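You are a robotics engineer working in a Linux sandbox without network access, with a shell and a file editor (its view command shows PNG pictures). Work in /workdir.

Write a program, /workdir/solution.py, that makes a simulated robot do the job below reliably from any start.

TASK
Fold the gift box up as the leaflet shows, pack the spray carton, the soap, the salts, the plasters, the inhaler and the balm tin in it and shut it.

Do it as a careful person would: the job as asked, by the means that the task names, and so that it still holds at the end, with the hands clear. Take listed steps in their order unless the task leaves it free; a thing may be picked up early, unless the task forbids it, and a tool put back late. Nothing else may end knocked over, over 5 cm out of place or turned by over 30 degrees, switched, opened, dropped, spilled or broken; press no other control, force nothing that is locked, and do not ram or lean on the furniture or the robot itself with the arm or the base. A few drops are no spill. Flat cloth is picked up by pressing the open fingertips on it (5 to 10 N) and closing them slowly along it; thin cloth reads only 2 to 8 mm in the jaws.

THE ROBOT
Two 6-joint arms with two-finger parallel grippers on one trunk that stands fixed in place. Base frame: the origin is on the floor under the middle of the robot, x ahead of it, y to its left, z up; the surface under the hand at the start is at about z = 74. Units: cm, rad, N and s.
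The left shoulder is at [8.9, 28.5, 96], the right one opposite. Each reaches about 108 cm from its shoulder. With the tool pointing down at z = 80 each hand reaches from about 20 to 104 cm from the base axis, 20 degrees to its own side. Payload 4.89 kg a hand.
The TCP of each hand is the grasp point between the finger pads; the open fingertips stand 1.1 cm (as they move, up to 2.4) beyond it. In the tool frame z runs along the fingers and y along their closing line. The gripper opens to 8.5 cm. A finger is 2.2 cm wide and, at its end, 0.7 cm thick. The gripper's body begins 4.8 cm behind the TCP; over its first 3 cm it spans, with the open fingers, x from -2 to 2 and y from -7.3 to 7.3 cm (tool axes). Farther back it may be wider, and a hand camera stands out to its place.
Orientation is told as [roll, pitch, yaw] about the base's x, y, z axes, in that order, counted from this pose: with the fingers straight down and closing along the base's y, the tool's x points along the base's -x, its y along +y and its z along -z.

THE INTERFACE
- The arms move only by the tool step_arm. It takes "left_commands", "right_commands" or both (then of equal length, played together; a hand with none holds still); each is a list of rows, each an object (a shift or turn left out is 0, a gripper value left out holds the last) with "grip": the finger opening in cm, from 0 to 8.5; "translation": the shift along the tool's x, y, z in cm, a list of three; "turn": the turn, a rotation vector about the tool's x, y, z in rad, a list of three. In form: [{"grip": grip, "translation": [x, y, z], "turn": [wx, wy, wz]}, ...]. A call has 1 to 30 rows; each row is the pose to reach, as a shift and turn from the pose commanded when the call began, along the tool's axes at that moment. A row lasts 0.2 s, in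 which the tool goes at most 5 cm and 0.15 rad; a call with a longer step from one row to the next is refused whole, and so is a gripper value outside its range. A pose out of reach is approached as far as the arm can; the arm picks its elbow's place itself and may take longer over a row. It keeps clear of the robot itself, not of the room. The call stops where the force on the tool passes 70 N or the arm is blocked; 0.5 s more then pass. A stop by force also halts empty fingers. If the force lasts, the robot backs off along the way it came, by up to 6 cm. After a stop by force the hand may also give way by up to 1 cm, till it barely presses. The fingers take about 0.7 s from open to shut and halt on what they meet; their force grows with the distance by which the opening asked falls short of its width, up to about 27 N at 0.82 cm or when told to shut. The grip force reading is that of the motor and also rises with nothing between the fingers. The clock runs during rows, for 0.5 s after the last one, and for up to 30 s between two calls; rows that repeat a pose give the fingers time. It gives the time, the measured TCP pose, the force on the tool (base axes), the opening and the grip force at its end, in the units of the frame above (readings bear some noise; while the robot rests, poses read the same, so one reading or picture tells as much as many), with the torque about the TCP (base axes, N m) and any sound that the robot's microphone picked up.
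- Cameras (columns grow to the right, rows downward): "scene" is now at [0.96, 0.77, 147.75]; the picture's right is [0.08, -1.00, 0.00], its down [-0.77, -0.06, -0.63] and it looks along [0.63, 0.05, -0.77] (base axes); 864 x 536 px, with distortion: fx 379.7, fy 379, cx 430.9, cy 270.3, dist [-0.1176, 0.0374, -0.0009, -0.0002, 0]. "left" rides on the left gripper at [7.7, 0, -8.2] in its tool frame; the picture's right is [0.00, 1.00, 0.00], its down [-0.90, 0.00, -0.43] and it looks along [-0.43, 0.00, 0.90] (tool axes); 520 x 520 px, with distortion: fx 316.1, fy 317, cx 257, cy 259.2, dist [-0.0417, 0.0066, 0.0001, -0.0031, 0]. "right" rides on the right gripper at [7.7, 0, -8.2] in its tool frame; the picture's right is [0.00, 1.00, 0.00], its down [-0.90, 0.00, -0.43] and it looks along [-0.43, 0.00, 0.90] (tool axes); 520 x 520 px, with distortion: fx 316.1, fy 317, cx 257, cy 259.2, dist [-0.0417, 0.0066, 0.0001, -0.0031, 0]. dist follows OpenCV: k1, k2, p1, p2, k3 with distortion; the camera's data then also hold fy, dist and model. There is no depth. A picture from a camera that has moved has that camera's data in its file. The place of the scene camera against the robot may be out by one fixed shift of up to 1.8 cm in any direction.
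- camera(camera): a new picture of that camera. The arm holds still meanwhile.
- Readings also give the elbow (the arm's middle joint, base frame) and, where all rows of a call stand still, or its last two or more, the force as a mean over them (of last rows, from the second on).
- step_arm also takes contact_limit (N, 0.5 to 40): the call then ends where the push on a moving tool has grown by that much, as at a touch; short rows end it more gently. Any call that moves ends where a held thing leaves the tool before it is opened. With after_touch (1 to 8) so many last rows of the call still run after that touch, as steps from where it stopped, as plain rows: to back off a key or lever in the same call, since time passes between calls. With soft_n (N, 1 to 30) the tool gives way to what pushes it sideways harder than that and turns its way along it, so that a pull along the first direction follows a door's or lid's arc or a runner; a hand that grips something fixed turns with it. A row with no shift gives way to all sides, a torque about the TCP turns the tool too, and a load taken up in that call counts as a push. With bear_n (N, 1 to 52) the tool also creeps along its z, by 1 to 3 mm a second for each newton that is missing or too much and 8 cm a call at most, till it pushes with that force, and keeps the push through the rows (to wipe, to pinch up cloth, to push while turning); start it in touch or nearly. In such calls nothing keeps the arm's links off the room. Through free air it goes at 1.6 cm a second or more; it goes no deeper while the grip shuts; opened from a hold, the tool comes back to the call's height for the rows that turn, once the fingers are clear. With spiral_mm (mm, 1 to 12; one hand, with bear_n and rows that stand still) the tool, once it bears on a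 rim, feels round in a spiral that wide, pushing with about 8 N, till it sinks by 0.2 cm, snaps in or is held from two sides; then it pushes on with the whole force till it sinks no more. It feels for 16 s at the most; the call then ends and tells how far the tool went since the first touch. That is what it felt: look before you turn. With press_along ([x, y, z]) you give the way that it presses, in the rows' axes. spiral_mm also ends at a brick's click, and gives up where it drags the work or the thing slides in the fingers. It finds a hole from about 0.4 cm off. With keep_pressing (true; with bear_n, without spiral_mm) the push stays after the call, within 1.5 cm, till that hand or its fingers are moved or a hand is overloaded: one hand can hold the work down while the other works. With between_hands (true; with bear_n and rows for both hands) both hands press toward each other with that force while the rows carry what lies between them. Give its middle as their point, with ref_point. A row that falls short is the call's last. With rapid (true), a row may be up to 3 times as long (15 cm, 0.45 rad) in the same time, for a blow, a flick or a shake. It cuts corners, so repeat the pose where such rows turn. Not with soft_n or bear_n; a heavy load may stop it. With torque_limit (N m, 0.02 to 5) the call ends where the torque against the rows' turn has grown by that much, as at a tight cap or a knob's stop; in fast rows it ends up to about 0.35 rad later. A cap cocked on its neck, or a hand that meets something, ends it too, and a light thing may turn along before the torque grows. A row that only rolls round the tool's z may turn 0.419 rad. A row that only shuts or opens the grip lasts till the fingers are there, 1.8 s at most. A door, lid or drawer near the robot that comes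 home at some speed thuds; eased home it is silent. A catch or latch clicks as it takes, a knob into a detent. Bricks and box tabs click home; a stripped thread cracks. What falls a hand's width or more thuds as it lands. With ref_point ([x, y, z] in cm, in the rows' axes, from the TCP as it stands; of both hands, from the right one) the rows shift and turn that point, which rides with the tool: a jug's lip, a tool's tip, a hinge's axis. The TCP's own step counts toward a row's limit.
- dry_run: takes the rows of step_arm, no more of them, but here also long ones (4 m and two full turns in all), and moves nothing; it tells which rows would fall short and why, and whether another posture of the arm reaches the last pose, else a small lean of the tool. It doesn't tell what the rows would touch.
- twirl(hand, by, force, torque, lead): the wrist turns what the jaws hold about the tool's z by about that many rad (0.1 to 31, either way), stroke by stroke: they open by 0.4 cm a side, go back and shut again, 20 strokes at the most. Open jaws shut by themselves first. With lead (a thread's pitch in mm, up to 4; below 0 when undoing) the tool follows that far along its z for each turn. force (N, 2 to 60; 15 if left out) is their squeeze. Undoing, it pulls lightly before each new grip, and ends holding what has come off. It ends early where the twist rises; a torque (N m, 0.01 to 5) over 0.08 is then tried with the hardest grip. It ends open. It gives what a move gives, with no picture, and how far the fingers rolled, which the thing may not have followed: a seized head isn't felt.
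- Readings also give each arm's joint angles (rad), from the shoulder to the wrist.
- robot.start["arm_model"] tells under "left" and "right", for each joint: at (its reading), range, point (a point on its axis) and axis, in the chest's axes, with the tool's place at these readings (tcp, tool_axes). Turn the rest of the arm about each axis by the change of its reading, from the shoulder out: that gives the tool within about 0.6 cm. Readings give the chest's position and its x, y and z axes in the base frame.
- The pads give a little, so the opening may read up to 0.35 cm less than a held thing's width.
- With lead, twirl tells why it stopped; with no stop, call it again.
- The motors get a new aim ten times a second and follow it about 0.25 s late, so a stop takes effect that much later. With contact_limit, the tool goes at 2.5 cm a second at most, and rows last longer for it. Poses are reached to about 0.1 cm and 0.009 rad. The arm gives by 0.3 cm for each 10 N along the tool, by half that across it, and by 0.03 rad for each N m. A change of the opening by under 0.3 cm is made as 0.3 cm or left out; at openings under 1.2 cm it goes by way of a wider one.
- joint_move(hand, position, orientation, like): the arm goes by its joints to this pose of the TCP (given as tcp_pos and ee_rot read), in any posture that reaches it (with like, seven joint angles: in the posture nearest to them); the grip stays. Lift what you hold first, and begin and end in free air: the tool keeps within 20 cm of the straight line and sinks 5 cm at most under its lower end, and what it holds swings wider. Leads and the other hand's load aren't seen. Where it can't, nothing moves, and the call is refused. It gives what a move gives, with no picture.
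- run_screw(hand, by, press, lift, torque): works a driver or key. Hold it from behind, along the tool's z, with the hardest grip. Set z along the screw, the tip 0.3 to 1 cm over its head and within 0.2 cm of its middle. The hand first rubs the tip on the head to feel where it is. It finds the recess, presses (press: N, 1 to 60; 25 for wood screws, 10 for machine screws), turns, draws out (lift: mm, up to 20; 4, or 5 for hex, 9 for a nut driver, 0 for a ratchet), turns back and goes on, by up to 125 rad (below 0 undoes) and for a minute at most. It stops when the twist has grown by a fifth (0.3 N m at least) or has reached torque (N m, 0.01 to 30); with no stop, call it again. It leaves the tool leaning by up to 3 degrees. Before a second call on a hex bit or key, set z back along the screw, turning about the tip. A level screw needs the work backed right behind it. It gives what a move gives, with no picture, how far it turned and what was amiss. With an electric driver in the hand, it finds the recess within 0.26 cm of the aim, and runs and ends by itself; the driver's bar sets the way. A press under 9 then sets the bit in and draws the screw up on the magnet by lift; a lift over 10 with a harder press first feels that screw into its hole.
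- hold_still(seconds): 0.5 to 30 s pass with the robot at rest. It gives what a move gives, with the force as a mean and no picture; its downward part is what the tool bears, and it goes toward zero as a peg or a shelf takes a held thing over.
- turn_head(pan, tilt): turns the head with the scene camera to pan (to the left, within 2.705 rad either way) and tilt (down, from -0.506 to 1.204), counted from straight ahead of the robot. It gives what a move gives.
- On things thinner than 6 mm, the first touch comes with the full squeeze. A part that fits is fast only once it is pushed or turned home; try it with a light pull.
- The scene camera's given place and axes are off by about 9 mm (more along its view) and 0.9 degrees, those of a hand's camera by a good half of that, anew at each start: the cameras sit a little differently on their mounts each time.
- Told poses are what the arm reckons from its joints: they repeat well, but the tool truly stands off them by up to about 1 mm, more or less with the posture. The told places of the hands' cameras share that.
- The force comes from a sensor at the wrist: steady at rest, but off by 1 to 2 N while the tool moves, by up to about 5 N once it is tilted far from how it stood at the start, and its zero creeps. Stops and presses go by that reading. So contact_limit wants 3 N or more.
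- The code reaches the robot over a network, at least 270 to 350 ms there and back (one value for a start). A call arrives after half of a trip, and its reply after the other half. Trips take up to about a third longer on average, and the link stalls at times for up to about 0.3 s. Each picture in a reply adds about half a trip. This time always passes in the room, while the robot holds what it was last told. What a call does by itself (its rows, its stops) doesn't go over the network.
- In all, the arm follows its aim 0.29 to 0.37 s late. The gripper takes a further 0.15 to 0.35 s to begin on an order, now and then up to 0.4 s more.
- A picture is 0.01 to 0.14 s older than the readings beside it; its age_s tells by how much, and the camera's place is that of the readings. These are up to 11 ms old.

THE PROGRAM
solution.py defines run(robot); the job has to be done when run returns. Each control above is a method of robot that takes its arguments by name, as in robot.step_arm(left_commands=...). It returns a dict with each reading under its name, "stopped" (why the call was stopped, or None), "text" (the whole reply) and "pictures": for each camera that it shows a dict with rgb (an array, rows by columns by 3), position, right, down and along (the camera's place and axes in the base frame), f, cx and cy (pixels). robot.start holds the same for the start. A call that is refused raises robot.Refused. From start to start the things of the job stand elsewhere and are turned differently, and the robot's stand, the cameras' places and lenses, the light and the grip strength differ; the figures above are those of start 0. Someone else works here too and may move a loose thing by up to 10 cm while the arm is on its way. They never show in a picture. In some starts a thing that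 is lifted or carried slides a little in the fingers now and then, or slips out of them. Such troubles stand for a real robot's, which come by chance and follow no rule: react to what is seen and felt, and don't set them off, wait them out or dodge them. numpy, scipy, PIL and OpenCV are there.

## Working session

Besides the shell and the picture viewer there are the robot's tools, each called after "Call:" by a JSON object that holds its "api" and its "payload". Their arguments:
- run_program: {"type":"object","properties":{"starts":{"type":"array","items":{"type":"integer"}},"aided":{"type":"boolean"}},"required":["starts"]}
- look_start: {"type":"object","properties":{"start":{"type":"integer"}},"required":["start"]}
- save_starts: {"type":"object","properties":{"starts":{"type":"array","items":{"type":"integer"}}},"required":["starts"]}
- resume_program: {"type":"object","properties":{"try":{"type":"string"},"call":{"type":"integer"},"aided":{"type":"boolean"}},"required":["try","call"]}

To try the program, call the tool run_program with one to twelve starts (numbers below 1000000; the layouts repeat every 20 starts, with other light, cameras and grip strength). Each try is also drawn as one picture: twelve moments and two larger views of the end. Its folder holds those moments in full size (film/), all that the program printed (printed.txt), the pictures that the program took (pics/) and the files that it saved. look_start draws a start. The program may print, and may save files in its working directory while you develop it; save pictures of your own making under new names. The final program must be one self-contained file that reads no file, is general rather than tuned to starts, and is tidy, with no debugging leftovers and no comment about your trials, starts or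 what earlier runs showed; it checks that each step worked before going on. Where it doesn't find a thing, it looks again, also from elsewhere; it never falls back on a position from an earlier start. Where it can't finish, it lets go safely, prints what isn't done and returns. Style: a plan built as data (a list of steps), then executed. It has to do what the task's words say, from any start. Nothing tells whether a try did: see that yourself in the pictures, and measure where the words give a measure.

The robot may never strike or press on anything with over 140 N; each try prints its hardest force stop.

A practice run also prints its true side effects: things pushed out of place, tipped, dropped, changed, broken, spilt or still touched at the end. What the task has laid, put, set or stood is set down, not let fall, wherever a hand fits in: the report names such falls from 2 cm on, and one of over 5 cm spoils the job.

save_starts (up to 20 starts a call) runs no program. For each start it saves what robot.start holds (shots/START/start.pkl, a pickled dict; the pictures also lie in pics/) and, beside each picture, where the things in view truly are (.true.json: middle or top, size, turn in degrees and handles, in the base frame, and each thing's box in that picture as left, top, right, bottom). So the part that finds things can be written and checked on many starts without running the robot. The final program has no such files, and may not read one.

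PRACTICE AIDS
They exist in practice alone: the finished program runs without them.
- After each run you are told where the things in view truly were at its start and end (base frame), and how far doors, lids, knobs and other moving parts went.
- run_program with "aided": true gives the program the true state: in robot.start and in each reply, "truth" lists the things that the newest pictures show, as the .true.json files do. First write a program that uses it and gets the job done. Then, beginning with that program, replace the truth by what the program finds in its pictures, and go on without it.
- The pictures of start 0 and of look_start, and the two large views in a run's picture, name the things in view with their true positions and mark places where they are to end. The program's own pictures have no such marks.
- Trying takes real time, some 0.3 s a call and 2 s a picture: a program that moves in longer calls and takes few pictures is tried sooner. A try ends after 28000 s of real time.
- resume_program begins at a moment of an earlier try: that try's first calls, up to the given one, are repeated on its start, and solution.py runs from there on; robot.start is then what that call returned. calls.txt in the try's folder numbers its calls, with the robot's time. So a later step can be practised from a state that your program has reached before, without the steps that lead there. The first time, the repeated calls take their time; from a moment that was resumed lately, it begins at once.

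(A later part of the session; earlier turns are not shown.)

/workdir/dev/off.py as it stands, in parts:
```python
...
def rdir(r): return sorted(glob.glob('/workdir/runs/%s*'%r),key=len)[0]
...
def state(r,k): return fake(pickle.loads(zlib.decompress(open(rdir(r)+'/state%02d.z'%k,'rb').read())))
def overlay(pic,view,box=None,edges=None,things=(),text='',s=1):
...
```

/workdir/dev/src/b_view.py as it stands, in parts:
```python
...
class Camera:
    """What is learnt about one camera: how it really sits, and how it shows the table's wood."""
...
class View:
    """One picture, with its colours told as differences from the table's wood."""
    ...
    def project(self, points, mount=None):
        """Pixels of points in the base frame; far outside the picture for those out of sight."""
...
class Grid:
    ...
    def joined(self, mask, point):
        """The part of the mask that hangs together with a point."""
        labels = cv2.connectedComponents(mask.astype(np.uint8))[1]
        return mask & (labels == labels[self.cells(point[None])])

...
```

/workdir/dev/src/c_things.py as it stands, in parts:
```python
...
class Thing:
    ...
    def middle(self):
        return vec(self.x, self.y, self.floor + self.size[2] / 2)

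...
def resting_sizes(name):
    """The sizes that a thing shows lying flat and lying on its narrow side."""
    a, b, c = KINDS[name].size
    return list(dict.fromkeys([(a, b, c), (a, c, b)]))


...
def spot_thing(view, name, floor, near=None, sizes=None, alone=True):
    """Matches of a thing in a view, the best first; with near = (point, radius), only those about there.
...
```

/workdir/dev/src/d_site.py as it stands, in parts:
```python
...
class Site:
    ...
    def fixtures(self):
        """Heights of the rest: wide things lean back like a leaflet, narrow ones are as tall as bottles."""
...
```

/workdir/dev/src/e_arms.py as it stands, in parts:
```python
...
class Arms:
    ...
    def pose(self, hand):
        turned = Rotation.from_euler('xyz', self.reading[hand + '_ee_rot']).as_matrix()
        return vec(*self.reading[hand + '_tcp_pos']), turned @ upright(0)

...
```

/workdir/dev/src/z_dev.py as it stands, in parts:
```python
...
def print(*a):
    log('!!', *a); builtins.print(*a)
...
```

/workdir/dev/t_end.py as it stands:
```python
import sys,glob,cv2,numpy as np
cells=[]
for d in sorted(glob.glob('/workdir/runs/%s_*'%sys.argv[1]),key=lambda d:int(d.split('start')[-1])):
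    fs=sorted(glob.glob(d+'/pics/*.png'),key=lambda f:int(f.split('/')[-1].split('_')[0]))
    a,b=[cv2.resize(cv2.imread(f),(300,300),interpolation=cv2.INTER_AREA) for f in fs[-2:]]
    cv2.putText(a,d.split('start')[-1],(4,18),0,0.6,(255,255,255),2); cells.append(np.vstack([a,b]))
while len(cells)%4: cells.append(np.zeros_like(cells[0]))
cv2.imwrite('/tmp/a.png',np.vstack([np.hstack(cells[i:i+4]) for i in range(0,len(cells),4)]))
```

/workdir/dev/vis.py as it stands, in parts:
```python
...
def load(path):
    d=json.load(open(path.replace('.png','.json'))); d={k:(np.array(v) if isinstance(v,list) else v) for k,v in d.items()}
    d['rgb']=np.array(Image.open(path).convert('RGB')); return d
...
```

Call:
{"api": "run_program", "payload": {"starts": [1506,1607,1711,1814,1915,2019]}}

```text
start 1506: the program ran to its end; ended at 1064 s after 418 calls; force stops 0; side effects: none; picture: runs/091_start1506/film.png
truly, at the start (base frame, cm): gift box middle [60.3, -9.1, 74.1], turned 151.0 degrees; spray carton middle [65.4, 33.2, 75.6], turned 174.0 degrees; gift box inside top [60.2, -9.2, 74.3], turned 151.0 degrees; soap middle [58.2, 14.8, 75.0], turned 168.0 degrees; salts middle [72.3, -42.3, 75.1], turned 21.0 degrees; plasters middle [77.2, -35.2, 74.8], turned 91.0 degrees; inhaler middle [57.8, -42.1, 75.1], turned 59.0 degrees; balm tin middle [50.6, 29.9, 74.9], turned 40.0 degrees; gift box inner wall middle [67.6, 4.1, 74.1], turned to -0.0 degrees (shut 90.0, open 0.0); gift box wall top middle [66.3, 1.7, 74.1], turned to -0.0 degrees (shut 90.0, open 0.0); gift box left back ear middle [66.2, -23.2, 74.1], turned to 0.0 degrees (shut 90.0, open 0.0); gift box left lid wing middle [60.8, -30.9, 74.1], turned to 0.0 degrees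 (shut 90.0, open 0.0); gift box right front ear middle [54.5, 5.3, 74.1], turned to -0.0 degrees (shut 90.0, open 0.0); gift box front wall middle [64.9, -0.7, 74.1], turned to -0.0 degrees (shut 90.0, open 0.0); gift box left side middle [70.9, -14.9, 74.1], turned to 0.0 degrees (shut 90.0, open 0.0); purple sample bottle middle [66.6, -54.0, 77.5], turned -78.0 degrees
truly, at the end (base frame, cm): gift box middle [61.3, -9.0, 74.1], turned 151.0 degrees; gift box inside top [61.2, -9.2, 74.3], turned 151.0 degrees; yellow sample bottle middle [55.6, -55.0, 77.5], turned -105.0 degrees; purple sample bottle middle [66.6, -54.0, 77.5], turned -78.0 degrees; red sample bottle middle [60.6, -62.0, 77.5], turned -87.0 degrees; gift box right front ear middle [58.7, 0.2, 76.6], turned to 89.6 degrees (shut 90.0, open 0.0); blue sample bottle middle [54.6, -69.0, 77.5], turned -69.0 degrees; green sample bottle middle [72.6, -63.0, 77.5], turned -96.0 degrees; gift box wall top middle [64.6, -3.0, 79.0], turned to 81.2 degrees (shut 90.0, open 0.0); gift box back wall middle [57.8, -15.4, 76.6], turned to 87.6 degrees (shut 90.0, open 0.0); gift box front wall middle [64.8, -2.7, 76.6], turned to 89.5 degrees (shut 90.0, open 0.0); gift box right side middle [52.8, -4.4, 76.6], turned to 89.7 degrees (shut 90.0, open 0.0); gift box inner wall middle [64.4, -3.3, 76.7], turned to 98.0 degrees (shut 90.0, open 0.0); gift box right lid wing middle [53.3, -5.2, 76.8], turned to 99.2 degrees (shut 90.0, open 0.0); gift box lid flap middle [64.2, -3.7, 76.3], turned to 84.3 degrees (shut 90.0, open 0.0); gift box right back ear middle [51.9, -11.7, 76.6], turned to 89.7 degrees (shut 90.0, open 0.0)
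truly, parts that move: gift box inner wall turns from 90 (shut) to 0 (open) degrees: -0 at the start, -0 to 109.9 on the way, 98 at the end; gift box wall top turns from 90 (shut) to 0 (open) degrees: -0 at the start, -0.2 to 97.9 on the way, 81.2 at the end; gift box left back ear turns from 90 (shut) to 0 (open) degrees: 0 at the start, -22 to 146.6 on the way, 89.7 at the end; gift box left lid wing turns from 90 (shut) to 0 (open) degrees: 0 at the start, 0 to 172 on the way, 100.1 at the end; gift box right front ear turns from 90 (shut) to 0 (open) degrees: -0 at the start, -13 to 144.6 on the way, 89.6 at the end; gift box front wall turns from 90 (shut) to 0 (open) degrees: -0 at the start, -0 to 91.6 on the way, 89.5 at the end; gift box left side turns from 90 (shut) to 0 (open) degrees: 0 at the start, 0 to 144 on the way, 88.8 at the end; gift box lid turns from 90 (shut) to 0 (open) degrees: -0 at the start, -0.2 to 95.2 on the way, 95.2 at the end

start 1607: the program ran to its end; ended at 1061 s after 428 calls; force stops 0; side effects: none; picture: runs/091_start1607/film.png
truly, at the start (base frame, cm): gift box middle [71.2, 5.7, 74.1], turned 156.0 degrees; spray carton middle [83.3, 33.4, 75.6], turned 7.0 degrees; gift box inside top [71.1, 5.6, 74.3], turned 156.0 degrees; soap middle [62.5, 38.1, 75.0], turned 31.0 degrees; salts middle [68.0, -30.3, 75.1], turned -134.0 degrees; plasters middle [82.1, -30.1, 74.8], turned 148.0 degrees; inhaler middle [59.3, -28.8, 75.1], turned 157.0 degrees; balm tin middle [71.1, 29.3, 74.9], turned -67.0 degrees; gift box lid flap middle [60.1, -19.2, 74.1], turned to 0.0 degrees (shut 90.0, open 0.0); gift box left lid wing middle [73.6, -16.1, 74.1], turned to 0.0 degrees (shut 90.0, open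 0.0); gift box lid middle [63.6, -11.3, 74.1], turned to -0.0 degrees (shut 90.0, open 0.0); gift box right lid wing middle [53.4, -7.1, 74.1], turned to 0.0 degrees (shut 90.0, open 0.0); gift box back wall middle [67.3, -3.0, 74.1], turned to -0.0 degrees (shut 90.0, open 0.0); gift box left back ear middle [78.3, -7.9, 74.1], turned to 0.0 degrees (shut 90.0, open 0.0); purple sample bottle middle [71.6, -49.0, 77.5], turned -78.0 degrees; yellow sample bottle middle [60.6, -50.0, 77.5], turned -105.0 degrees
truly, at the end (base frame, cm): gift box middle [71.4, 5.6, 74.1], turned 156.0 degrees; gift box inside top [71.4, 5.4, 74.3], turned 156.0 degrees; purple sample bottle middle [71.6, -49.0, 77.5], turned -78.0 degrees; yellow sample bottle middle [60.6, -50.0, 77.5], turned -105.0 degrees; gift box right front ear middle [68.0, 14.5, 76.6], turned to 89.6 degrees (shut 90.0, open 0.0); wooden tray middle [70.0, 61.8, 75.5], turned -90.0 degrees; gift box wall top middle [74.2, 11.8, 79.0], turned to 81.7 degrees (shut 90.0, open 0.0); gift box back wall middle [68.5, -1.1, 76.6], turned to 87.6 degrees (shut 90.0, open 0.0); red sample bottle middle [65.6, -57.0, 77.5], turned -87.0 degrees; gift box front wall middle [74.3, 12.2, 76.6], turned to 89.5 degrees (shut 90.0, open 0.0); gift box inner wall middle [74.0, 11.5, 76.7], turned to 98.3 degrees (shut 90.0, open 0.0); gift box lid flap middle [73.9, 11.1, 76.5], turned to 83.9 degrees (shut 90.0, open 0.0); gift box right side middle [62.6, 9.4, 76.6], turned to 89.6 degrees (shut 90.0, open 0.0); gift box right lid wing middle [63.1, 8.7, 76.9], turned to 98.2 degrees (shut 90.0, open 0.0); gift box right back ear middle [62.3, 2.1, 76.6], turned to 89.7 degrees (shut 90.0, open 0.0); green sample bottle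 middle [77.6, -58.0, 77.5], turned -96.0 degrees
truly, parts that move: gift box lid flap turns from 90 (shut) to 0 (open) degrees: 0 at the start, 0 to 99.3 on the way, 83.9 at the end; gift box left lid wing turns from 90 (shut) to 0 (open) degrees: 0 at the start, 0 to 172 on the way, 100.1 at the end; gift box lid turns from 90 (shut) to 0 (open) degrees: -0 at the start, -0.2 to 94.7 on the way, 94.7 at the end; gift box right lid wing turns from 90 (shut) to 0 (open) degrees: 0 at the start, 0 to 169.2 on the way, 98.2 at the end; gift box back wall turns from 90 (shut) to 0 (open) degrees: -0 at the start, -0 to 88.1 on the way, 87.6 at the end; gift box left back ear turns from 90 (shut) to 0 (open) degrees: 0 at the start, -21.7 to 144.9 on the way, 89.6 at the end; gift box front wall turns from 90 (shut) to 0 (open) degrees: -0 at the start, -0 to 91.8 on the way, 89.5 at the end; gift box wall top turns from 90 (shut) to 0 (open) degrees: -0 at the start, -0.4 to 98.3 on the way, 81.7 at the end

start 1711: the program ran to its end; ended at 1054 s after 432 calls; force stops 0; side effects: none; picture: runs/091_start1711/film.png
truly, at the start (base frame, cm): gift box middle [51.2, -14.5, 74.1], turned 151.0 degrees; spray carton middle [59.4, 13.1, 75.6], turned 10.0 degrees; gift box inside top [51.1, -14.6, 74.3], turned 151.0 degrees; soap middle [46.2, 24.3, 75.0], turned 158.0 degrees; salts middle [57.1, -49.2, 75.1], turned 83.0 degrees; plasters middle [48.2, -53.5, 74.8], turned -82.0 degrees; inhaler middle [66.1, -35.7, 75.1], turned 77.0 degrees; balm tin middle [37.6, 5.6, 74.9], turned -97.0 degrees; purple sample bottle middle [51.6, -64.0, 77.5], turned -78.0 degrees; gift box left lid wing middle [51.6, -36.4, 74.1], turned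 to 0.0 degrees (shut 90.0, open 0.0); green sample bottle middle [57.6, -73.0, 77.5], turned -96.0 degrees; yellow sample bottle middle [40.6, -65.0, 77.5], turned -105.0 degrees; gift box inner wall middle [58.5, -1.4, 74.1], turned to -0.0 degrees (shut 90.0, open 0.0); gift box left back ear middle [57.1, -28.6, 74.1], turned to 0.0 degrees (shut 90.0, open 0.0); red sample bottle middle [45.6, -72.0, 77.5], turned -87.0 degrees; gift box wall top middle [57.2, -3.7, 74.1], turned to -0.0 degrees (shut 90.0, open 0.0)
truly, at the end (base frame, cm): gift box middle [51.9, -14.7, 74.1], turned 152.0 degrees; gift box inside top [51.8, -14.8, 74.3], turned 152.0 degrees; purple sample bottle middle [51.6, -64.0, 77.5], turned -78.0 degrees; yellow sample bottle middle [40.6, -65.0, 77.5], turned -105.0 degrees; red sample bottle middle [45.6, -72.0, 77.5], turned -87.0 degrees; gift box right front ear middle [49.2, -5.5, 76.6], turned to 89.6 degrees (shut 90.0, open 0.0); green sample bottle middle [57.6, -73.0, 77.5], turned -96.0 degrees; gift box wall top middle [55.2, -8.7, 79.0], turned to 80.9 degrees (shut 90.0, open 0.0); gift box back wall middle [48.5, -21.0, 76.6], turned to 88.1 degrees (shut 90.0, open 0.0); gift box front wall middle [55.3, -8.4, 76.6], turned to 89.5 degrees (shut 90.0, open 0.0); gift box right side middle [43.4, -10.1, 76.6], turned to 89.7 degrees (shut 90.0, open 0.0); gift box inner wall middle [55.0, -9.0, 76.7], turned to 98.2 degrees (shut 90.0, open 0.0); gift box right lid wing middle [43.8, -10.8, 76.8], turned to 98.8 degrees (shut 90.0, open 0.0); wooden tray middle [50.0, 46.8, 75.5], turned -90.0 degrees; gift box lid flap middle [54.8, -9.4, 76.3], turned to 85.0 degrees (shut 90.0, open 0.0); blue sample bottle middle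 [39.6, -79.0, 77.5], turned -69.0 degrees
truly, parts that move: gift box left lid wing turns from 90 (shut) to 0 (open) degrees: 0 at the start, 0 to 171.3 on the way, 99.9 at the end; gift box inner wall turns from 90 (shut) to 0 (open) degrees: -0 at the start, -0.1 to 109.7 on the way, 98.2 at the end; gift box left back ear turns from 90 (shut) to 0 (open) degrees: 0 at the start, -24.8 to 145 on the way, 89.4 at the end; gift box wall top turns from 90 (shut) to 0 (open) degrees: -0 at the start, -0.4 to 97.6 on the way, 80.9 at the end; gift box lid turns from 90 (shut) to 0 (open) degrees: -0 at the start, -0.3 to 94.8 on the way, 94.8 at the end; gift box front wall turns from 90 (shut) to 0 (open) degrees: -0 at the start, -0 to 90.9 on the way, 89.5 at the end; gift box lid flap turns from 90 (shut) to 0 (open) degrees: 0 at the start, 0 to 99.6 on the way, 85 at the end; gift box left front ear turns from 90 (shut) to 0 (open) degrees: -0 at the start, -24.8 to 144.4 on the way, 89.6 at the end

start 1814: the program ran to its end; ended at 1012 s after 435 calls; force stops 8, the hardest at 98 N; side effects: none; picture: runs/091_start1814/film.png
truly, at the start (base frame, cm): gift box middle [47.4, -7.6, 74.1], turned -169.0 degrees; spray carton middle [41.9, 22.5, 75.6], turned -38.0 degrees; gift box inside top [47.4, -7.7, 74.3], turned -169.0 degrees; soap middle [62.7, 23.9, 75.0], turned -179.0 degrees; salts middle [62.3, -43.6, 75.1], turned -131.0 degrees; plasters middle [69.7, -37.2, 74.8], turned -59.0 degrees; inhaler middle [37.3, -39.6, 75.1], turned -100.0 degrees; balm tin middle [39.5, 30.9, 74.9], turned 22.0 degrees; gift box left front ear middle [57.2, 4.4, 74.1], turned to -0.0 degrees (shut 90.0, open 0.0); gift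 box inner wall middle [44.4, 7.1, 74.1], turned to -0.0 degrees (shut 90.0, open 0.0); gift box wall top middle [44.9, 4.5, 74.1], turned to -0.0 degrees (shut 90.0, open 0.0); gift box front wall middle [45.5, 1.8, 74.1], turned to -0.0 degrees (shut 90.0, open 0.0); gift box left side middle [59.2, -5.2, 74.1], turned to 0.0 degrees (shut 90.0, open 0.0); gift box left lid wing middle [61.9, -23.9, 74.1], turned to 0.0 degrees (shut 90.0, open 0.0); gift box lid flap middle [52.8, -34.2, 74.1], turned to 0.0 degrees (shut 90.0, open 0.0); gift box right front ear middle [33.6, -0.4, 74.1], turned to -0.0 degrees (shut 90.0, open 0.0)
truly, at the end (base frame, cm): gift box middle [46.6, -7.7, 74.1], turned -169.0 degrees; spray carton middle [41.8, -10.2, 75.9], turned -78.0 degrees; gift box inside top [46.6, -7.8, 74.3], turned -169.0 degrees; soap middle [49.6, -9.1, 75.3], turned 101.0 degrees; salts middle [53.1, -7.6, 75.4], turned -78.0 degrees; plasters middle [45.6, -10.4, 75.1], turned -79.0 degrees; inhaler middle [43.1, -4.1, 75.4], turned -169.0 degrees; balm tin middle [39.5, 30.9, 74.9], turned 22.0 degrees; gift box lid flap middle [50.8, -28.3, 87.7], turned to 52.5 degrees (shut 90.0, open 0.0); gift box right lid wing middle [40.9, -24.2, 83.0], turned to 100.6 degrees (shut 90.0, open 0.0); gift box lid middle [49.8, -23.3, 81.5], turned to -0.0 degrees (shut 90.0, open 0.0); yellow sample bottle middle [40.6, -60.0, 77.5], turned -105.0 degrees; purple sample bottle middle [51.6, -59.0, 77.5], turned -78.0 degrees; gift box left lid wing middle [58.3, -20.7, 83.0], turned to 99.6 degrees (shut 90.0, open 0.0); red sample bottle middle [45.6, -67.0, 77.5], turned -87.0 degrees; gift box right back ear middle [41.1, -16.0, 76.6], turned to 84.7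 degrees (shut 90.0, open 0.0)
truly, parts that move: gift box left front ear turns from 90 (shut) to 0 (open) degrees: -0 at the start, -17.9 to 146.5 on the way, 89.6 at the end; gift box inner wall turns from 90 (shut) to 0 (open) degrees: -0 at the start, -0.2 to 109 on the way, 98.1 at the end; gift box wall top turns from 90 (shut) to 0 (open) degrees: -0 at the start, -0.5 to 97.9 on the way, 80.9 at the end; gift box front wall turns from 90 (shut) to 0 (open) degrees: -0 at the start, -0 to 90.8 on the way, 89.5 at the end; gift box left side turns from 90 (shut) to 0 (open) degrees: 0 at the start, 0 to 142.5 on the way, 88.7 at the end; gift box left lid wing turns from 90 (shut) to 0 (open) degrees: 0 at the start, 0 to 170.6 on the way, 99.6 at the end; gift box lid flap turns from 90 (shut) to 0 (open) degrees: 0 at the start, 0 to 98.6 on the way, 52.5 at the end; gift box right front ear turns from 90 (shut) to 0 (open) degrees: -0 at the start, -27.9 to 142.4 on the way, 89.6 at the end
pack the balm tin: stopped in row 19 (left hand): the force on the tool passed its limit at 70 N (the readings are from after the stop); the commanded pose is now the measured one
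pack the balm tin: stopped in row 4 (left hand): the force on the tool passed its limit at 85 N (the readings are from after the stop); the commanded pose is now the measured one
pack the balm tin: stopped in row 4 (left hand): the force on the tool passed its limit at 78 N (the readings are from after the stop); the commanded pose is now the measured one
pack the balm tin: stopped in row 3 (left hand): the force on the tool passed its limit at 86 N (the readings are from after the stop); the commanded pose is now the measured one
pack the balm tin: stopped in row 3 (left hand): the force on the tool passed its limit at 98 N (the readings are from after the stop); the commanded pose is now the measured one
pack the balm tin: stopped in row 3 (left hand): the force on the tool passed its limit at 78 N (the readings are from after the stop); the commanded pose is now the measured one
pack the balm tin: stopped in row 4 (left hand): the force on the tool passed its limit at 94 N (the readings are from after the stop); the commanded pose is now the measured one
pack the balm tin: stopped in row 4 (left hand): the force on the tool passed its limit at 77 N (the readings are from after the stop); the commanded pose is now the measured one
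Not done: pack the balm tin; shut the lid

start 1915: the program ran to its end; ended at 1047 s after 417 calls; force stops 0; side effects: none; picture: runs/091_start1915/film.png
truly, at the start (base frame, cm): gift box middle [58.5, 8.1, 74.1], turned 163.0 degrees; spray carton middle [52.6, 33.6, 75.6], turned -45.0 degrees; gift box inside top [58.4, 7.9, 74.3], turned 163.0 degrees; soap middle [71.3, 31.3, 75.0], turned -88.0 degrees; salts middle [60.4, -27.2, 75.1], turned 60.0 degrees; plasters middle [74.3, -36.4, 74.8], turned 72.0 degrees; inhaler middle [49.7, -29.3, 75.1], turned 124.0 degrees; balm tin middle [66.6, 39.2, 74.9], turned 56.0 degrees; gift box inner wall middle [63.0, 22.4, 74.1], turned to -0.0 degrees (shut 90.0, open 0.0); gift box wall top middle [62.2, 19.8, 74.1], turned to -0.0 degrees (shut 90.0, open 0.0); gift box front wall middle [61.4, 17.2, 74.1], turned to -0.0 degrees (shut 90.0, open 0.0); gift box right front ear middle [49.9, 21.0, 74.1], turned to -0.0 degrees (shut 90.0, open 0.0); gift box right side middle [47.0, 11.7, 74.1], turned to 0.0 degrees (shut 90.0, open 0.0); gift box left front ear middle [72.9, 13.8, 74.1], turned to -0.0 degrees (shut 90.0, open 0.0); gift box left side middle [70.0, 4.5, 74.1], turned to 0.0 degrees (shut 90.0, open 0.0); gift box left lid wing middle [63.3, -13.3, 74.1], turned to 0.0 degrees (shut 90.0, open 0.0)
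truly, at the end (base frame, cm): gift box middle [59.3, 8.4, 74.1], turned 163.0 degrees; gift box inside top [59.2, 8.2, 74.3], turned 163.0 degrees; wooden tray middle [60.0, 61.8, 75.5], turned -90.0 degrees; yellow sample bottle middle [50.6, -50.0, 77.5], turned -105.0 degrees; purple sample bottle middle [61.6, -49.0, 77.5], turned -78.0 degrees; gift box right front ear middle [54.8, 16.9, 76.6], turned to 89.6 degrees (shut 90.0, open 0.0); gift box wall top middle [61.3, 14.9, 79.0], turned to 81.2 degrees (shut 90.0, open 0.0); gift box back wall middle [57.2, 1.4, 76.6], turned to 87.6 degrees (shut 90.0, open 0.0); gift box front wall middle [61.4, 15.2, 76.6], turned to 89.5 degrees (shut 90.0, open 0.0); gift box inner wall middle [61.2, 14.6, 76.7], turned to 97.9 degrees (shut 90.0, open 0.0); gift box lid flap middle [61.0, 14.1, 76.3], turned to 84.4 degrees (shut 90.0, open 0.0); red sample bottle middle [55.6, -57.0, 77.5], turned -87.0 degrees; gift box right side middle [50.0, 11.2, 76.6], turned to 89.7 degrees (shut 90.0, open 0.0); gift box right lid wing middle [50.6, 10.5, 76.8], turned to 98.0 degrees (shut 90.0, open 0.0); gift box lid middle [59.1, 7.7, 78.6], turned to 95.2 degrees (shut 90.0, open 0.0); gift box left lid wing middle [67.6, 5.3, 76.8], turned to 99.8 degrees (shut 90.0, open 0.0)
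truly, parts that move: gift box inner wall turns from 90 (shut) to 0 (open) degrees: -0 at the start, -0.2 to 109.7 on the way, 97.9 at the end; gift box wall top turns from 90 (shut) to 0 (open) degrees: -0 at the start, -0.5 to 97.8 on the way, 81.2 at the end; gift box front wall turns from 90 (shut) to 0 (open) degrees: -0 at the start, -0 to 92 on the way, 89.5 at the end; gift box right front ear turns from 90 (shut) to 0 (open) degrees: -0 at the start, -11.5 to 144.2 on the way, 89.6 at the end; gift box right side turns from 90 (shut) to 0 (open) degrees: 0 at the start, 0 to 140 on the way, 89.7 at the end; gift box left front ear turns from 90 (shut) to 0 (open) degrees: -0 at the start, -19.8 to 143.2 on the way, 89.6 at the end; gift box left side turns from 90 (shut) to 0 (open) degrees: 0 at the start, 0 to 143.2 on the way, 88.8 at the end; gift box left lid wing turns from 90 (shut) to 0 (open) degrees: 0 at the start, 0 to 172 on the way, 99.8 at the end

start 2019: the program ran to its end; ended at 1085 s after 450 calls; force stops 0; side effects: none; picture: runs/091_start2019/film.png
truly, at the start (base frame, cm): gift box middle [51.8, -1.6, 74.1], turned 18.0 degrees; spray carton middle [49.5, 32.3, 75.6], turned 177.0 degrees; gift box inside top [51.8, -1.5, 74.3], turned 18.0 degrees; soap middle [63.6, 20.2, 75.0], turned -66.0 degrees; salts middle [67.4, -25.1, 75.1], turned 74.0 degrees; plasters middle [57.6, -24.3, 74.8], turned 159.0 degrees; inhaler middle [46.8, -44.0, 75.1], turned -49.0 degrees; balm tin middle [67.2, 13.1, 74.9], turned 170.0 degrees; gift box right lid wing middle [56.5, 19.8, 74.1], turned to 0.0 degrees (shut 90.0, open 0.0); gift box right back ear middle [60.4, 11.2, 74.1], turned to 0.0 degrees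 (shut 90.0, open 0.0); gift box inner wall middle [56.5, -15.9, 74.1], turned to 0.0 degrees (shut 90.0, open 0.0); gift box wall top middle [55.6, -13.3, 74.1], turned to -0.0 degrees (shut 90.0, open 0.0); gift box left front ear middle [43.4, -14.6, 74.1], turned to -0.0 degrees (shut 90.0, open 0.0); gift box lid middle [46.1, 16.1, 74.1], turned to 0.0 degrees (shut 90.0, open 0.0); gift box front wall middle [54.8, -10.7, 74.1], turned to -0.0 degrees (shut 90.0, open 0.0); gift box right side middle [63.3, 2.1, 74.1], turned to 0.0 degrees (shut 90.0, open 0.0)
truly, at the end (base frame, cm): gift box middle [52.5, -1.8, 74.1], turned 17.0 degrees; spray carton middle [47.0, -2.0, 75.9], turned -73.0 degrees; gift box inside top [52.4, -1.7, 74.3], turned 17.0 degrees; soap middle [54.3, 1.0, 75.3], turned 107.0 degrees; salts middle [58.3, 1.2, 75.4], turned 107.0 degrees; plasters middle [50.5, 0.1, 75.1], turned 106.0 degrees; inhaler middle [51.0, -6.5, 75.4], turned 17.0 degrees; balm tin middle [58.0, -3.6, 75.2], turned -83.0 degrees; yellow sample bottle middle [45.6, -60.0, 77.5], turned -105.0 degrees; wooden tray middle [55.0, 51.8, 75.5], turned -90.0 degrees; purple sample bottle middle [56.6, -59.0, 77.5], turned -78.0 degrees; gift box wall top middle [54.5, -8.4, 79.0], turned to 81.4 degrees (shut 90.0, open 0.0); gift box back wall middle [50.3, 5.1, 76.6], turned to 87.6 degrees (shut 90.0, open 0.0); gift box right back ear middle [57.1, 6.8, 76.6], turned to 89.7 degrees (shut 90.0, open 0.0); gift box front wall middle [54.6, -8.7, 76.6], turned to 89.5 degrees (shut 90.0, open 0.0); gift box inner wall middle [54.4, -8.0, 76.7], turned to 97.8 degrees (shut 90.0, open 0.0)
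truly, parts that move: gift box right lid wing turns from 90 (shut) to 0 (open) degrees: 0 at the start, 0 to 169.7 on the way, 98.5 at the end; gift box right back ear turns from 90 (shut) to 0 (open) degrees: 0 at the start, -19.3 to 146.3 on the way, 89.7 at the end; gift box inner wall turns from 90 (shut) to 0 (open) degrees: 0 at the start, 0 to 110.1 on the way, 97.8 at the end; gift box wall top turns from 90 (shut) to 0 (open) degrees: -0 at the start, -0.3 to 97.9 on the way, 81.4 at the end; gift box left front ear turns from 90 (shut) to 0 (open) degrees: -0 at the start, -22.9 to 145 on the way, 89.6 at the end; gift box lid turns from 90 (shut) to 0 (open) degrees: 0 at the start, -0.2 to 95.2 on the way, 95.2 at the end; gift box front wall turns from 90 (shut) to 0 (open) degrees: -0 at the start, -0 to 90.9 on the way, 89.5 at the end; gift box right side turns from 90 (shut) to 0 (open) degrees: 0 at the start, 0 to 143 on the way, 88.8 at the end
```

```bash
cd /workdir/dev && python3 t_end.py 091
```

```text
(no output)
```

View /tmp/a.png

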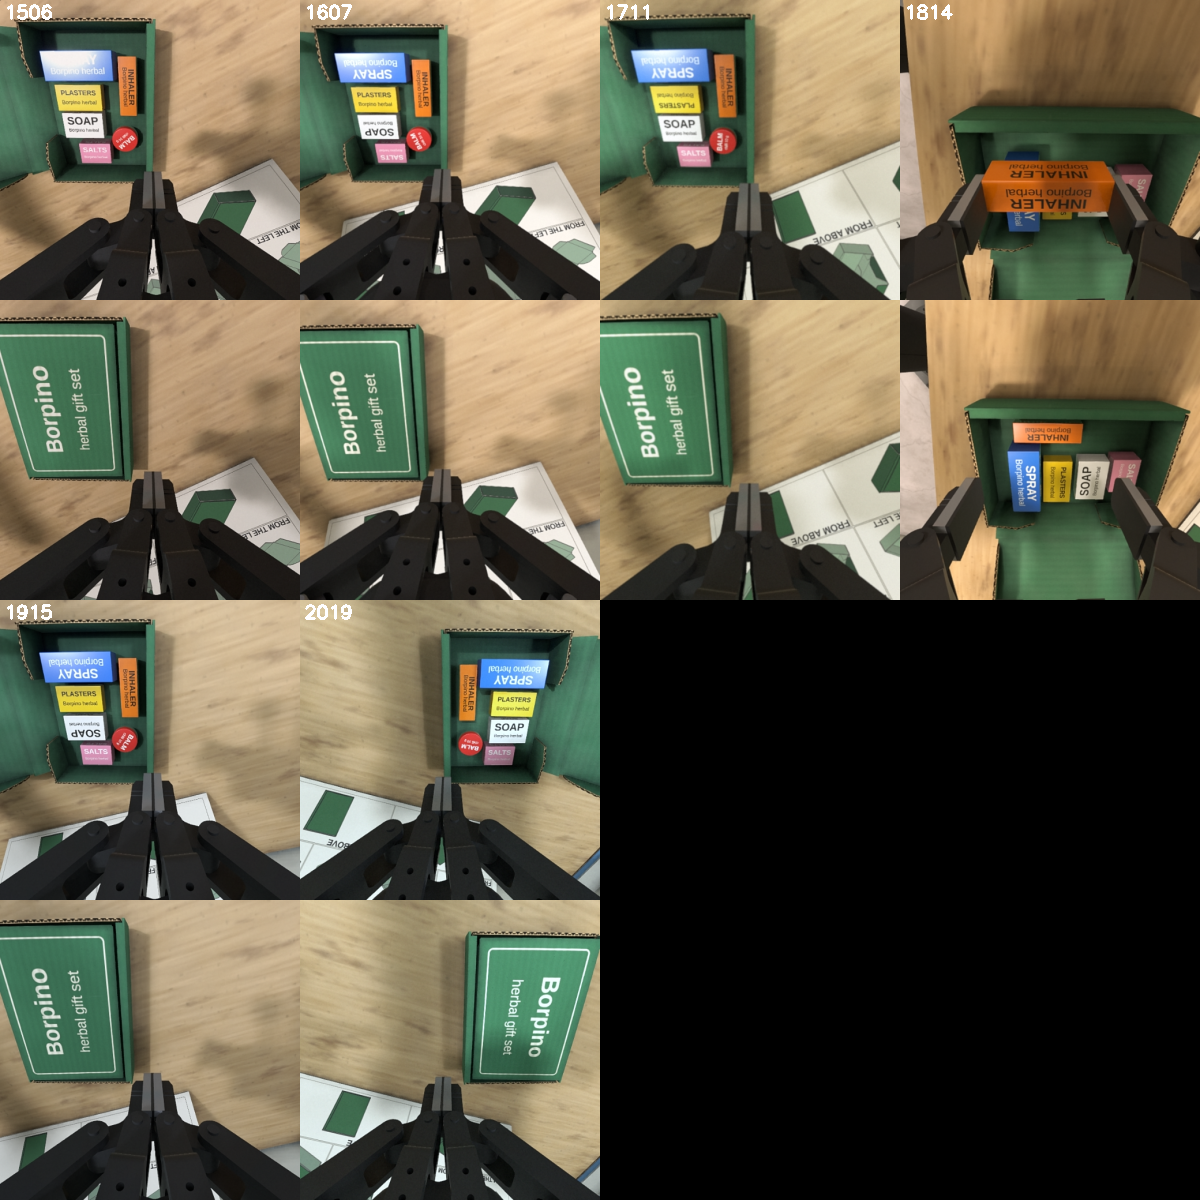

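```bash
cd /workdir/runs/091_start1814 && tail -50 calls.txt | tr '\n' ';' | cut -c1-1300; ls film pics | tail -30 | tr '\n' ' '
```

```text
386 927.5 s step_arm;387 934.9 s step_arm;388 939.4 s step_arm;389 939.7 s camera;390 941.5 s step_arm;391 946.5 s step_arm;392 948.0 s step_arm;393 950.3 s step_arm;394 950.7 s camera;395 956.1 s step_arm;396 961.5 s step_arm;397 962.7 s step_arm;398 964.0 s hold_still;399 965.1 s step_arm;400 966.5 s hold_still;401 968.1 s step_arm;402 969.2 s step_arm;403 970.6 s hold_still;404 971.7 s step_arm;405 973.0 s hold_still;406 974.6 s step_arm;407 975.7 s step_arm;408 977.0 s hold_still;409 978.2 s step_arm;410 979.6 s hold_still;411 981.0 s step_arm;412 982.1 s step_arm;413 983.5 s hold_still;414 984.6 s step_arm;415 985.9 s hold_still;416 987.5 s step_arm;417 988.6 s step_arm;418 990.1 s hold_still;419 991.2 s step_arm;420 992.6 s hold_still;421 994.1 s step_arm;422 995.3 s step_arm;423 996.6 s hold_still;424 997.8 s step_arm;425 999.1 s hold_still;426 1000.6 s step_arm;427 1001.8 s step_arm;428 1003.1 s hold_still;429 1004.3 s step_arm;430 1005.6 s hold_still;431 1007.1 s step_arm;432 1008.2 s step_arm;433 1009.5 s hold_still;434 1010.7 s step_arm;435 1012.0 s hold_still;
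395_right.json 395_right.png 397_right.json 397_right.png 401_right.json 401_right.png 404_right.json 404_right.png 410_right.json 410_right.png 412_right.json 412_right.png 414_right.json 414_right.png 418_right.json 418_right.png 421_right.json 421_right.png 426_right.json 426_right.png 428_right.json 428_right.png 431_right.json 431_right.png 435_right.json 435_right.png 439_right.json 439_right.png 444_right.json 444_right.png 
```

View /workdir/runs/091_start1814/film.png

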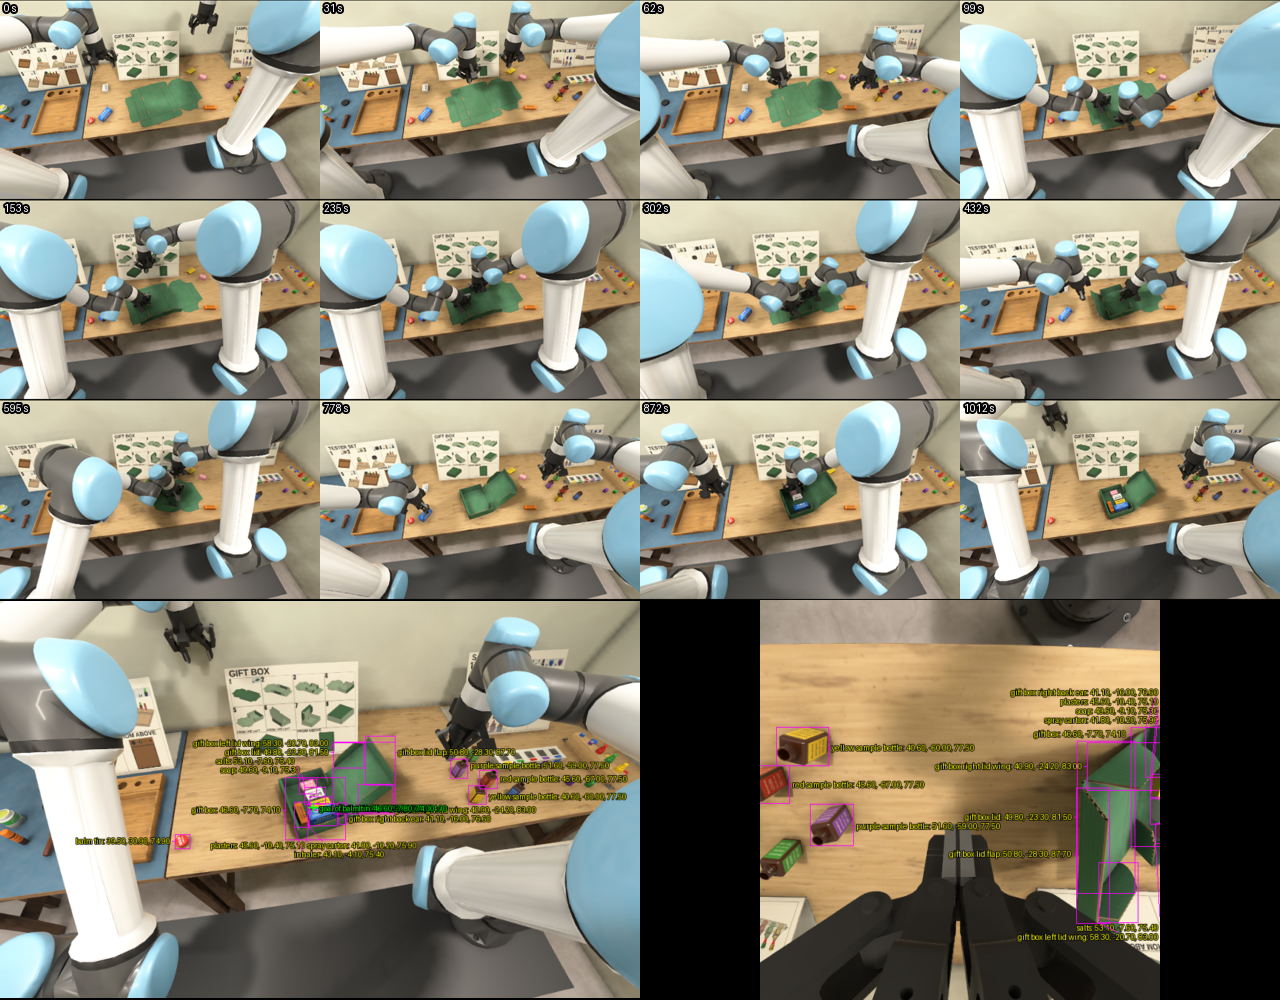

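```bash
cd /workdir/dev && cat > t_ph.py <<'EOF'
from off import *
d=rdir(sys.argv[1]); name=sys.argv[2]
cams={'scene': Camera(1.5, 1.2), 'left': Camera(0.6, 0.6), 'right': Camera(0.6, 0.6)}
for f in sorted(glob.glob(d+'/pics/*.png'),key=lambda f:int(f.split('/')[-1].split('_')[0])):
    c=f.split('_')[-1][:-4]; v=View(load(f),cams[c])
    m=[t for t in spot_thing(v,name,74.0,sizes=resting_sizes(name))[:2] if t.score>0.55]
    if m: print(f.split('/')[-1],*['(%.0f,%.0f h%.1f s%.2f)'%(t.x,t.y,t.size[2],t.score) for t in m])
EOF
python3 t_ph.py 091_start1814 'balm tin'
```

```text
000_scene.png (42,32 h1.8 s1.00) (99,68 h1.8 s0.80)
000_left.png (40,31 h1.8 s1.00)
001_scene.png (42,32 h1.8 s1.00) (107,-85 h1.8 s0.88)
021_scene.png (42,32 h1.8 s1.00) (111,46 h1.8 s0.87)
032_left.png (40,31 h1.8 s1.00)
360_left.png (40,31 h1.8 s1.00)
362_left.png (40,30 h1.8 s1.00)
367_left.png (40,30 h1.8 s1.00)
377_left.png (109,17 h1.8 s0.87)
```

```bash
cd /workdir/dev && python3 - <<'EOF'
from off import *
d=rdir('091_start1814'); p=load(d+'/pics/377_left.png'); v=View(p,Camera(0.6,0.6))
m=spot_thing(v,'balm tin',74.0,sizes=resting_sizes('balm tin'))
print(v.pose()[0], m[:2], v.project(m[0].middle()))
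cv2.imwrite('/tmp/a.png',overlay(p,v,things=m[:1],s=1.5)[...,::-1])
EOF
```

```text
[ 57.74  24.   100.82] [Thing(name='balm tin', x=np.float64(108.61388497769997), y=np.float64(16.888198002055177), yaw=np.float64(224.87857612994551), floor=74.0, size=(3.7, 3.7, 1.8), score=np.float64(0.7899975575960865)), Thing(name='balm tin', x=np.float64(102.56769161771943), y=np.float64(14.439266658845856), yaw=np.float64(133.99579769825365), floor=74.0, size=(3.7, 3.7, 1.8), score=np.float64(0.42342495671145103))] [210.34 499.35]
```

View /tmp/a.png

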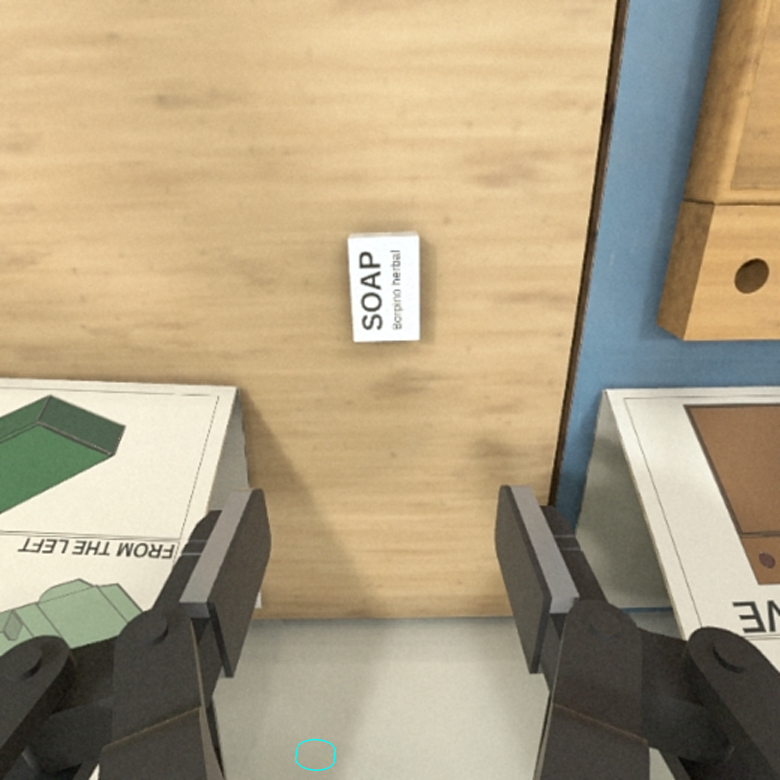

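```bash
cd /workdir/dev && cat > t_back.py <<'EOF'
from off import *
ims=[]
for d in sorted(glob.glob('/workdir/runs/08[0267]*')):
    r=d.split('/')[-1]; o=[]
    for k in (1,24):
        try: j=state(r,k)
        except Exception as e: continue
        s=j.site; g=s.grid
        wood=g.joined(s.wood,s.middle); cols=wood.any(0)&(abs(g.points[0,:,1]-j.box.y)<45)
        far=np.where(wood,s.behind_edge,0).max(0)[cols]
        o.append(np.percentile(far,[10,50,70,85,95,100]).round(0))
    print(r,'edge %.1f'%(15-s.behind_edge[0,257]),'box %.0f'%(j.box.x-15+s.behind_edge[0,257]),*o)
    if len(ims)<12 and '08'+r[2] in('086','087'): ims.append(np.dstack([s.wood*200,s.mat*200,(s.fixtures()*9)]).astype(np.uint8)[::-1,::-1][::2,::2,[1,0,2]])
cv2.imwrite('/tmp/a.png',np.vstack([np.hstack(ims[i:i+4]) for i in (0,4,8)]))
EOF
python3 t_back.py
```

```text
080_start26 edge 44.2 box 16 [38. 48. 60. 61. 61. 61.] [38. 59. 60. 61. 61. 61.]
080_start27 edge 49.6 box 21 [38. 41. 60. 60. 60. 60.] [38. 59. 60. 60. 60. 60.]
080_start28 edge 39.6 box 18 [39. 39. 60. 60. 60. 60.] [39. 40. 60. 60. 60. 60.]
080_start29 edge 34.4 box 22 [39. 45. 60. 60. 61. 61.] [40. 59. 60. 60. 61. 61.]
080_start41 edge 44.8 box 14 [36. 50. 60. 60. 60. 60.] [36. 59. 60. 60. 60. 60.]
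080_start44 edge 39.4 box 19 [36. 38. 60. 60. 61. 61.] [37. 60. 60. 60. 61. 61.]
082_start30 edge 44.3 box 20 [37. 38. 60. 60. 61. 61.] [37. 59. 60. 60. 61. 61.]
082_start31 edge 29.8 box 22 [40. 53. 59. 60. 60. 60.] [40. 57. 59. 60. 60. 60.]
082_start32 edge 39.4 box 18 [41. 41. 60. 61. 61. 61.] [41. 41. 60. 61. 61. 61.]
082_start33 edge 39.3 box 21 [41. 47. 60. 61. 61. 61.] [41. 60. 60. 61. 61. 61.]
082_start34 edge 29.7 box 17 [37. 44. 60. 60. 60. 60.] [37. 60. 60. 60. 60. 60.]
082_start38 edge 49.2 box 19 [38. 41. 60. 60. 61. 61.] [38. 52. 60. 60. 61. 61.]
086_start35 edge 39.8 box 20 [39. 40. 60. 60. 60. 60.] [39. 40. 60. 60. 60. 60.]
086_start39 edge 35.0 box 18 [39. 40. 60. 60. 60. 60.] [39. 40. 60. 60. 60. 60.]
086_start40 edge 34.6 box 19 [37. 38. 60. 60. 60. 61.] [37. 60. 60. 60. 60. 61.]
086_start42 edge 29.8 box 18 [36. 47. 61. 61. 61. 61.] [37. 59. 61. 61. 61. 61.]
086_start51 edge 29.7 box 22 [40. 52. 60. 60. 60. 60.] [41. 56. 60. 60. 60. 60.]
086_start54 edge 29.8 box 16 [37. 48. 59. 60. 60. 60.] [37. 58. 60. 60. 60. 60.]
087_start43 edge 34.5 box 18 [38. 48. 60. 60. 60. 60.] [39. 60. 60. 60. 60. 60.]
087_start45 edge 39.5 box 23 [39. 41. 60. 60. 60. 60.] [39. 42. 60. 60. 60. 60.]
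087_start46 edge 44.6 box 17 [38. 47. 60. 60. 60. 60.] [38. 60. 60. 60. 60. 60.]
087_start47 edge 49.7 box 22 [38. 41. 57. 60. 60. 61.] [38. 58. 60. 60. 60. 61.]
087_start58 edge 49.6 box 19 [38. 41. 60. 60. 60. 60.] [38. 60. 60. 60. 60. 60.]
087_start61 edge 44.7 box 15 [36. 53. 60. 60. 61. 61.] [37. 60. 60. 60. 61. 61.]
087_start64 edge 39.6 box 19 [36. 38. 60. 60. 60. 60.] [37. 60. 60. 60. 60. 60.]
```

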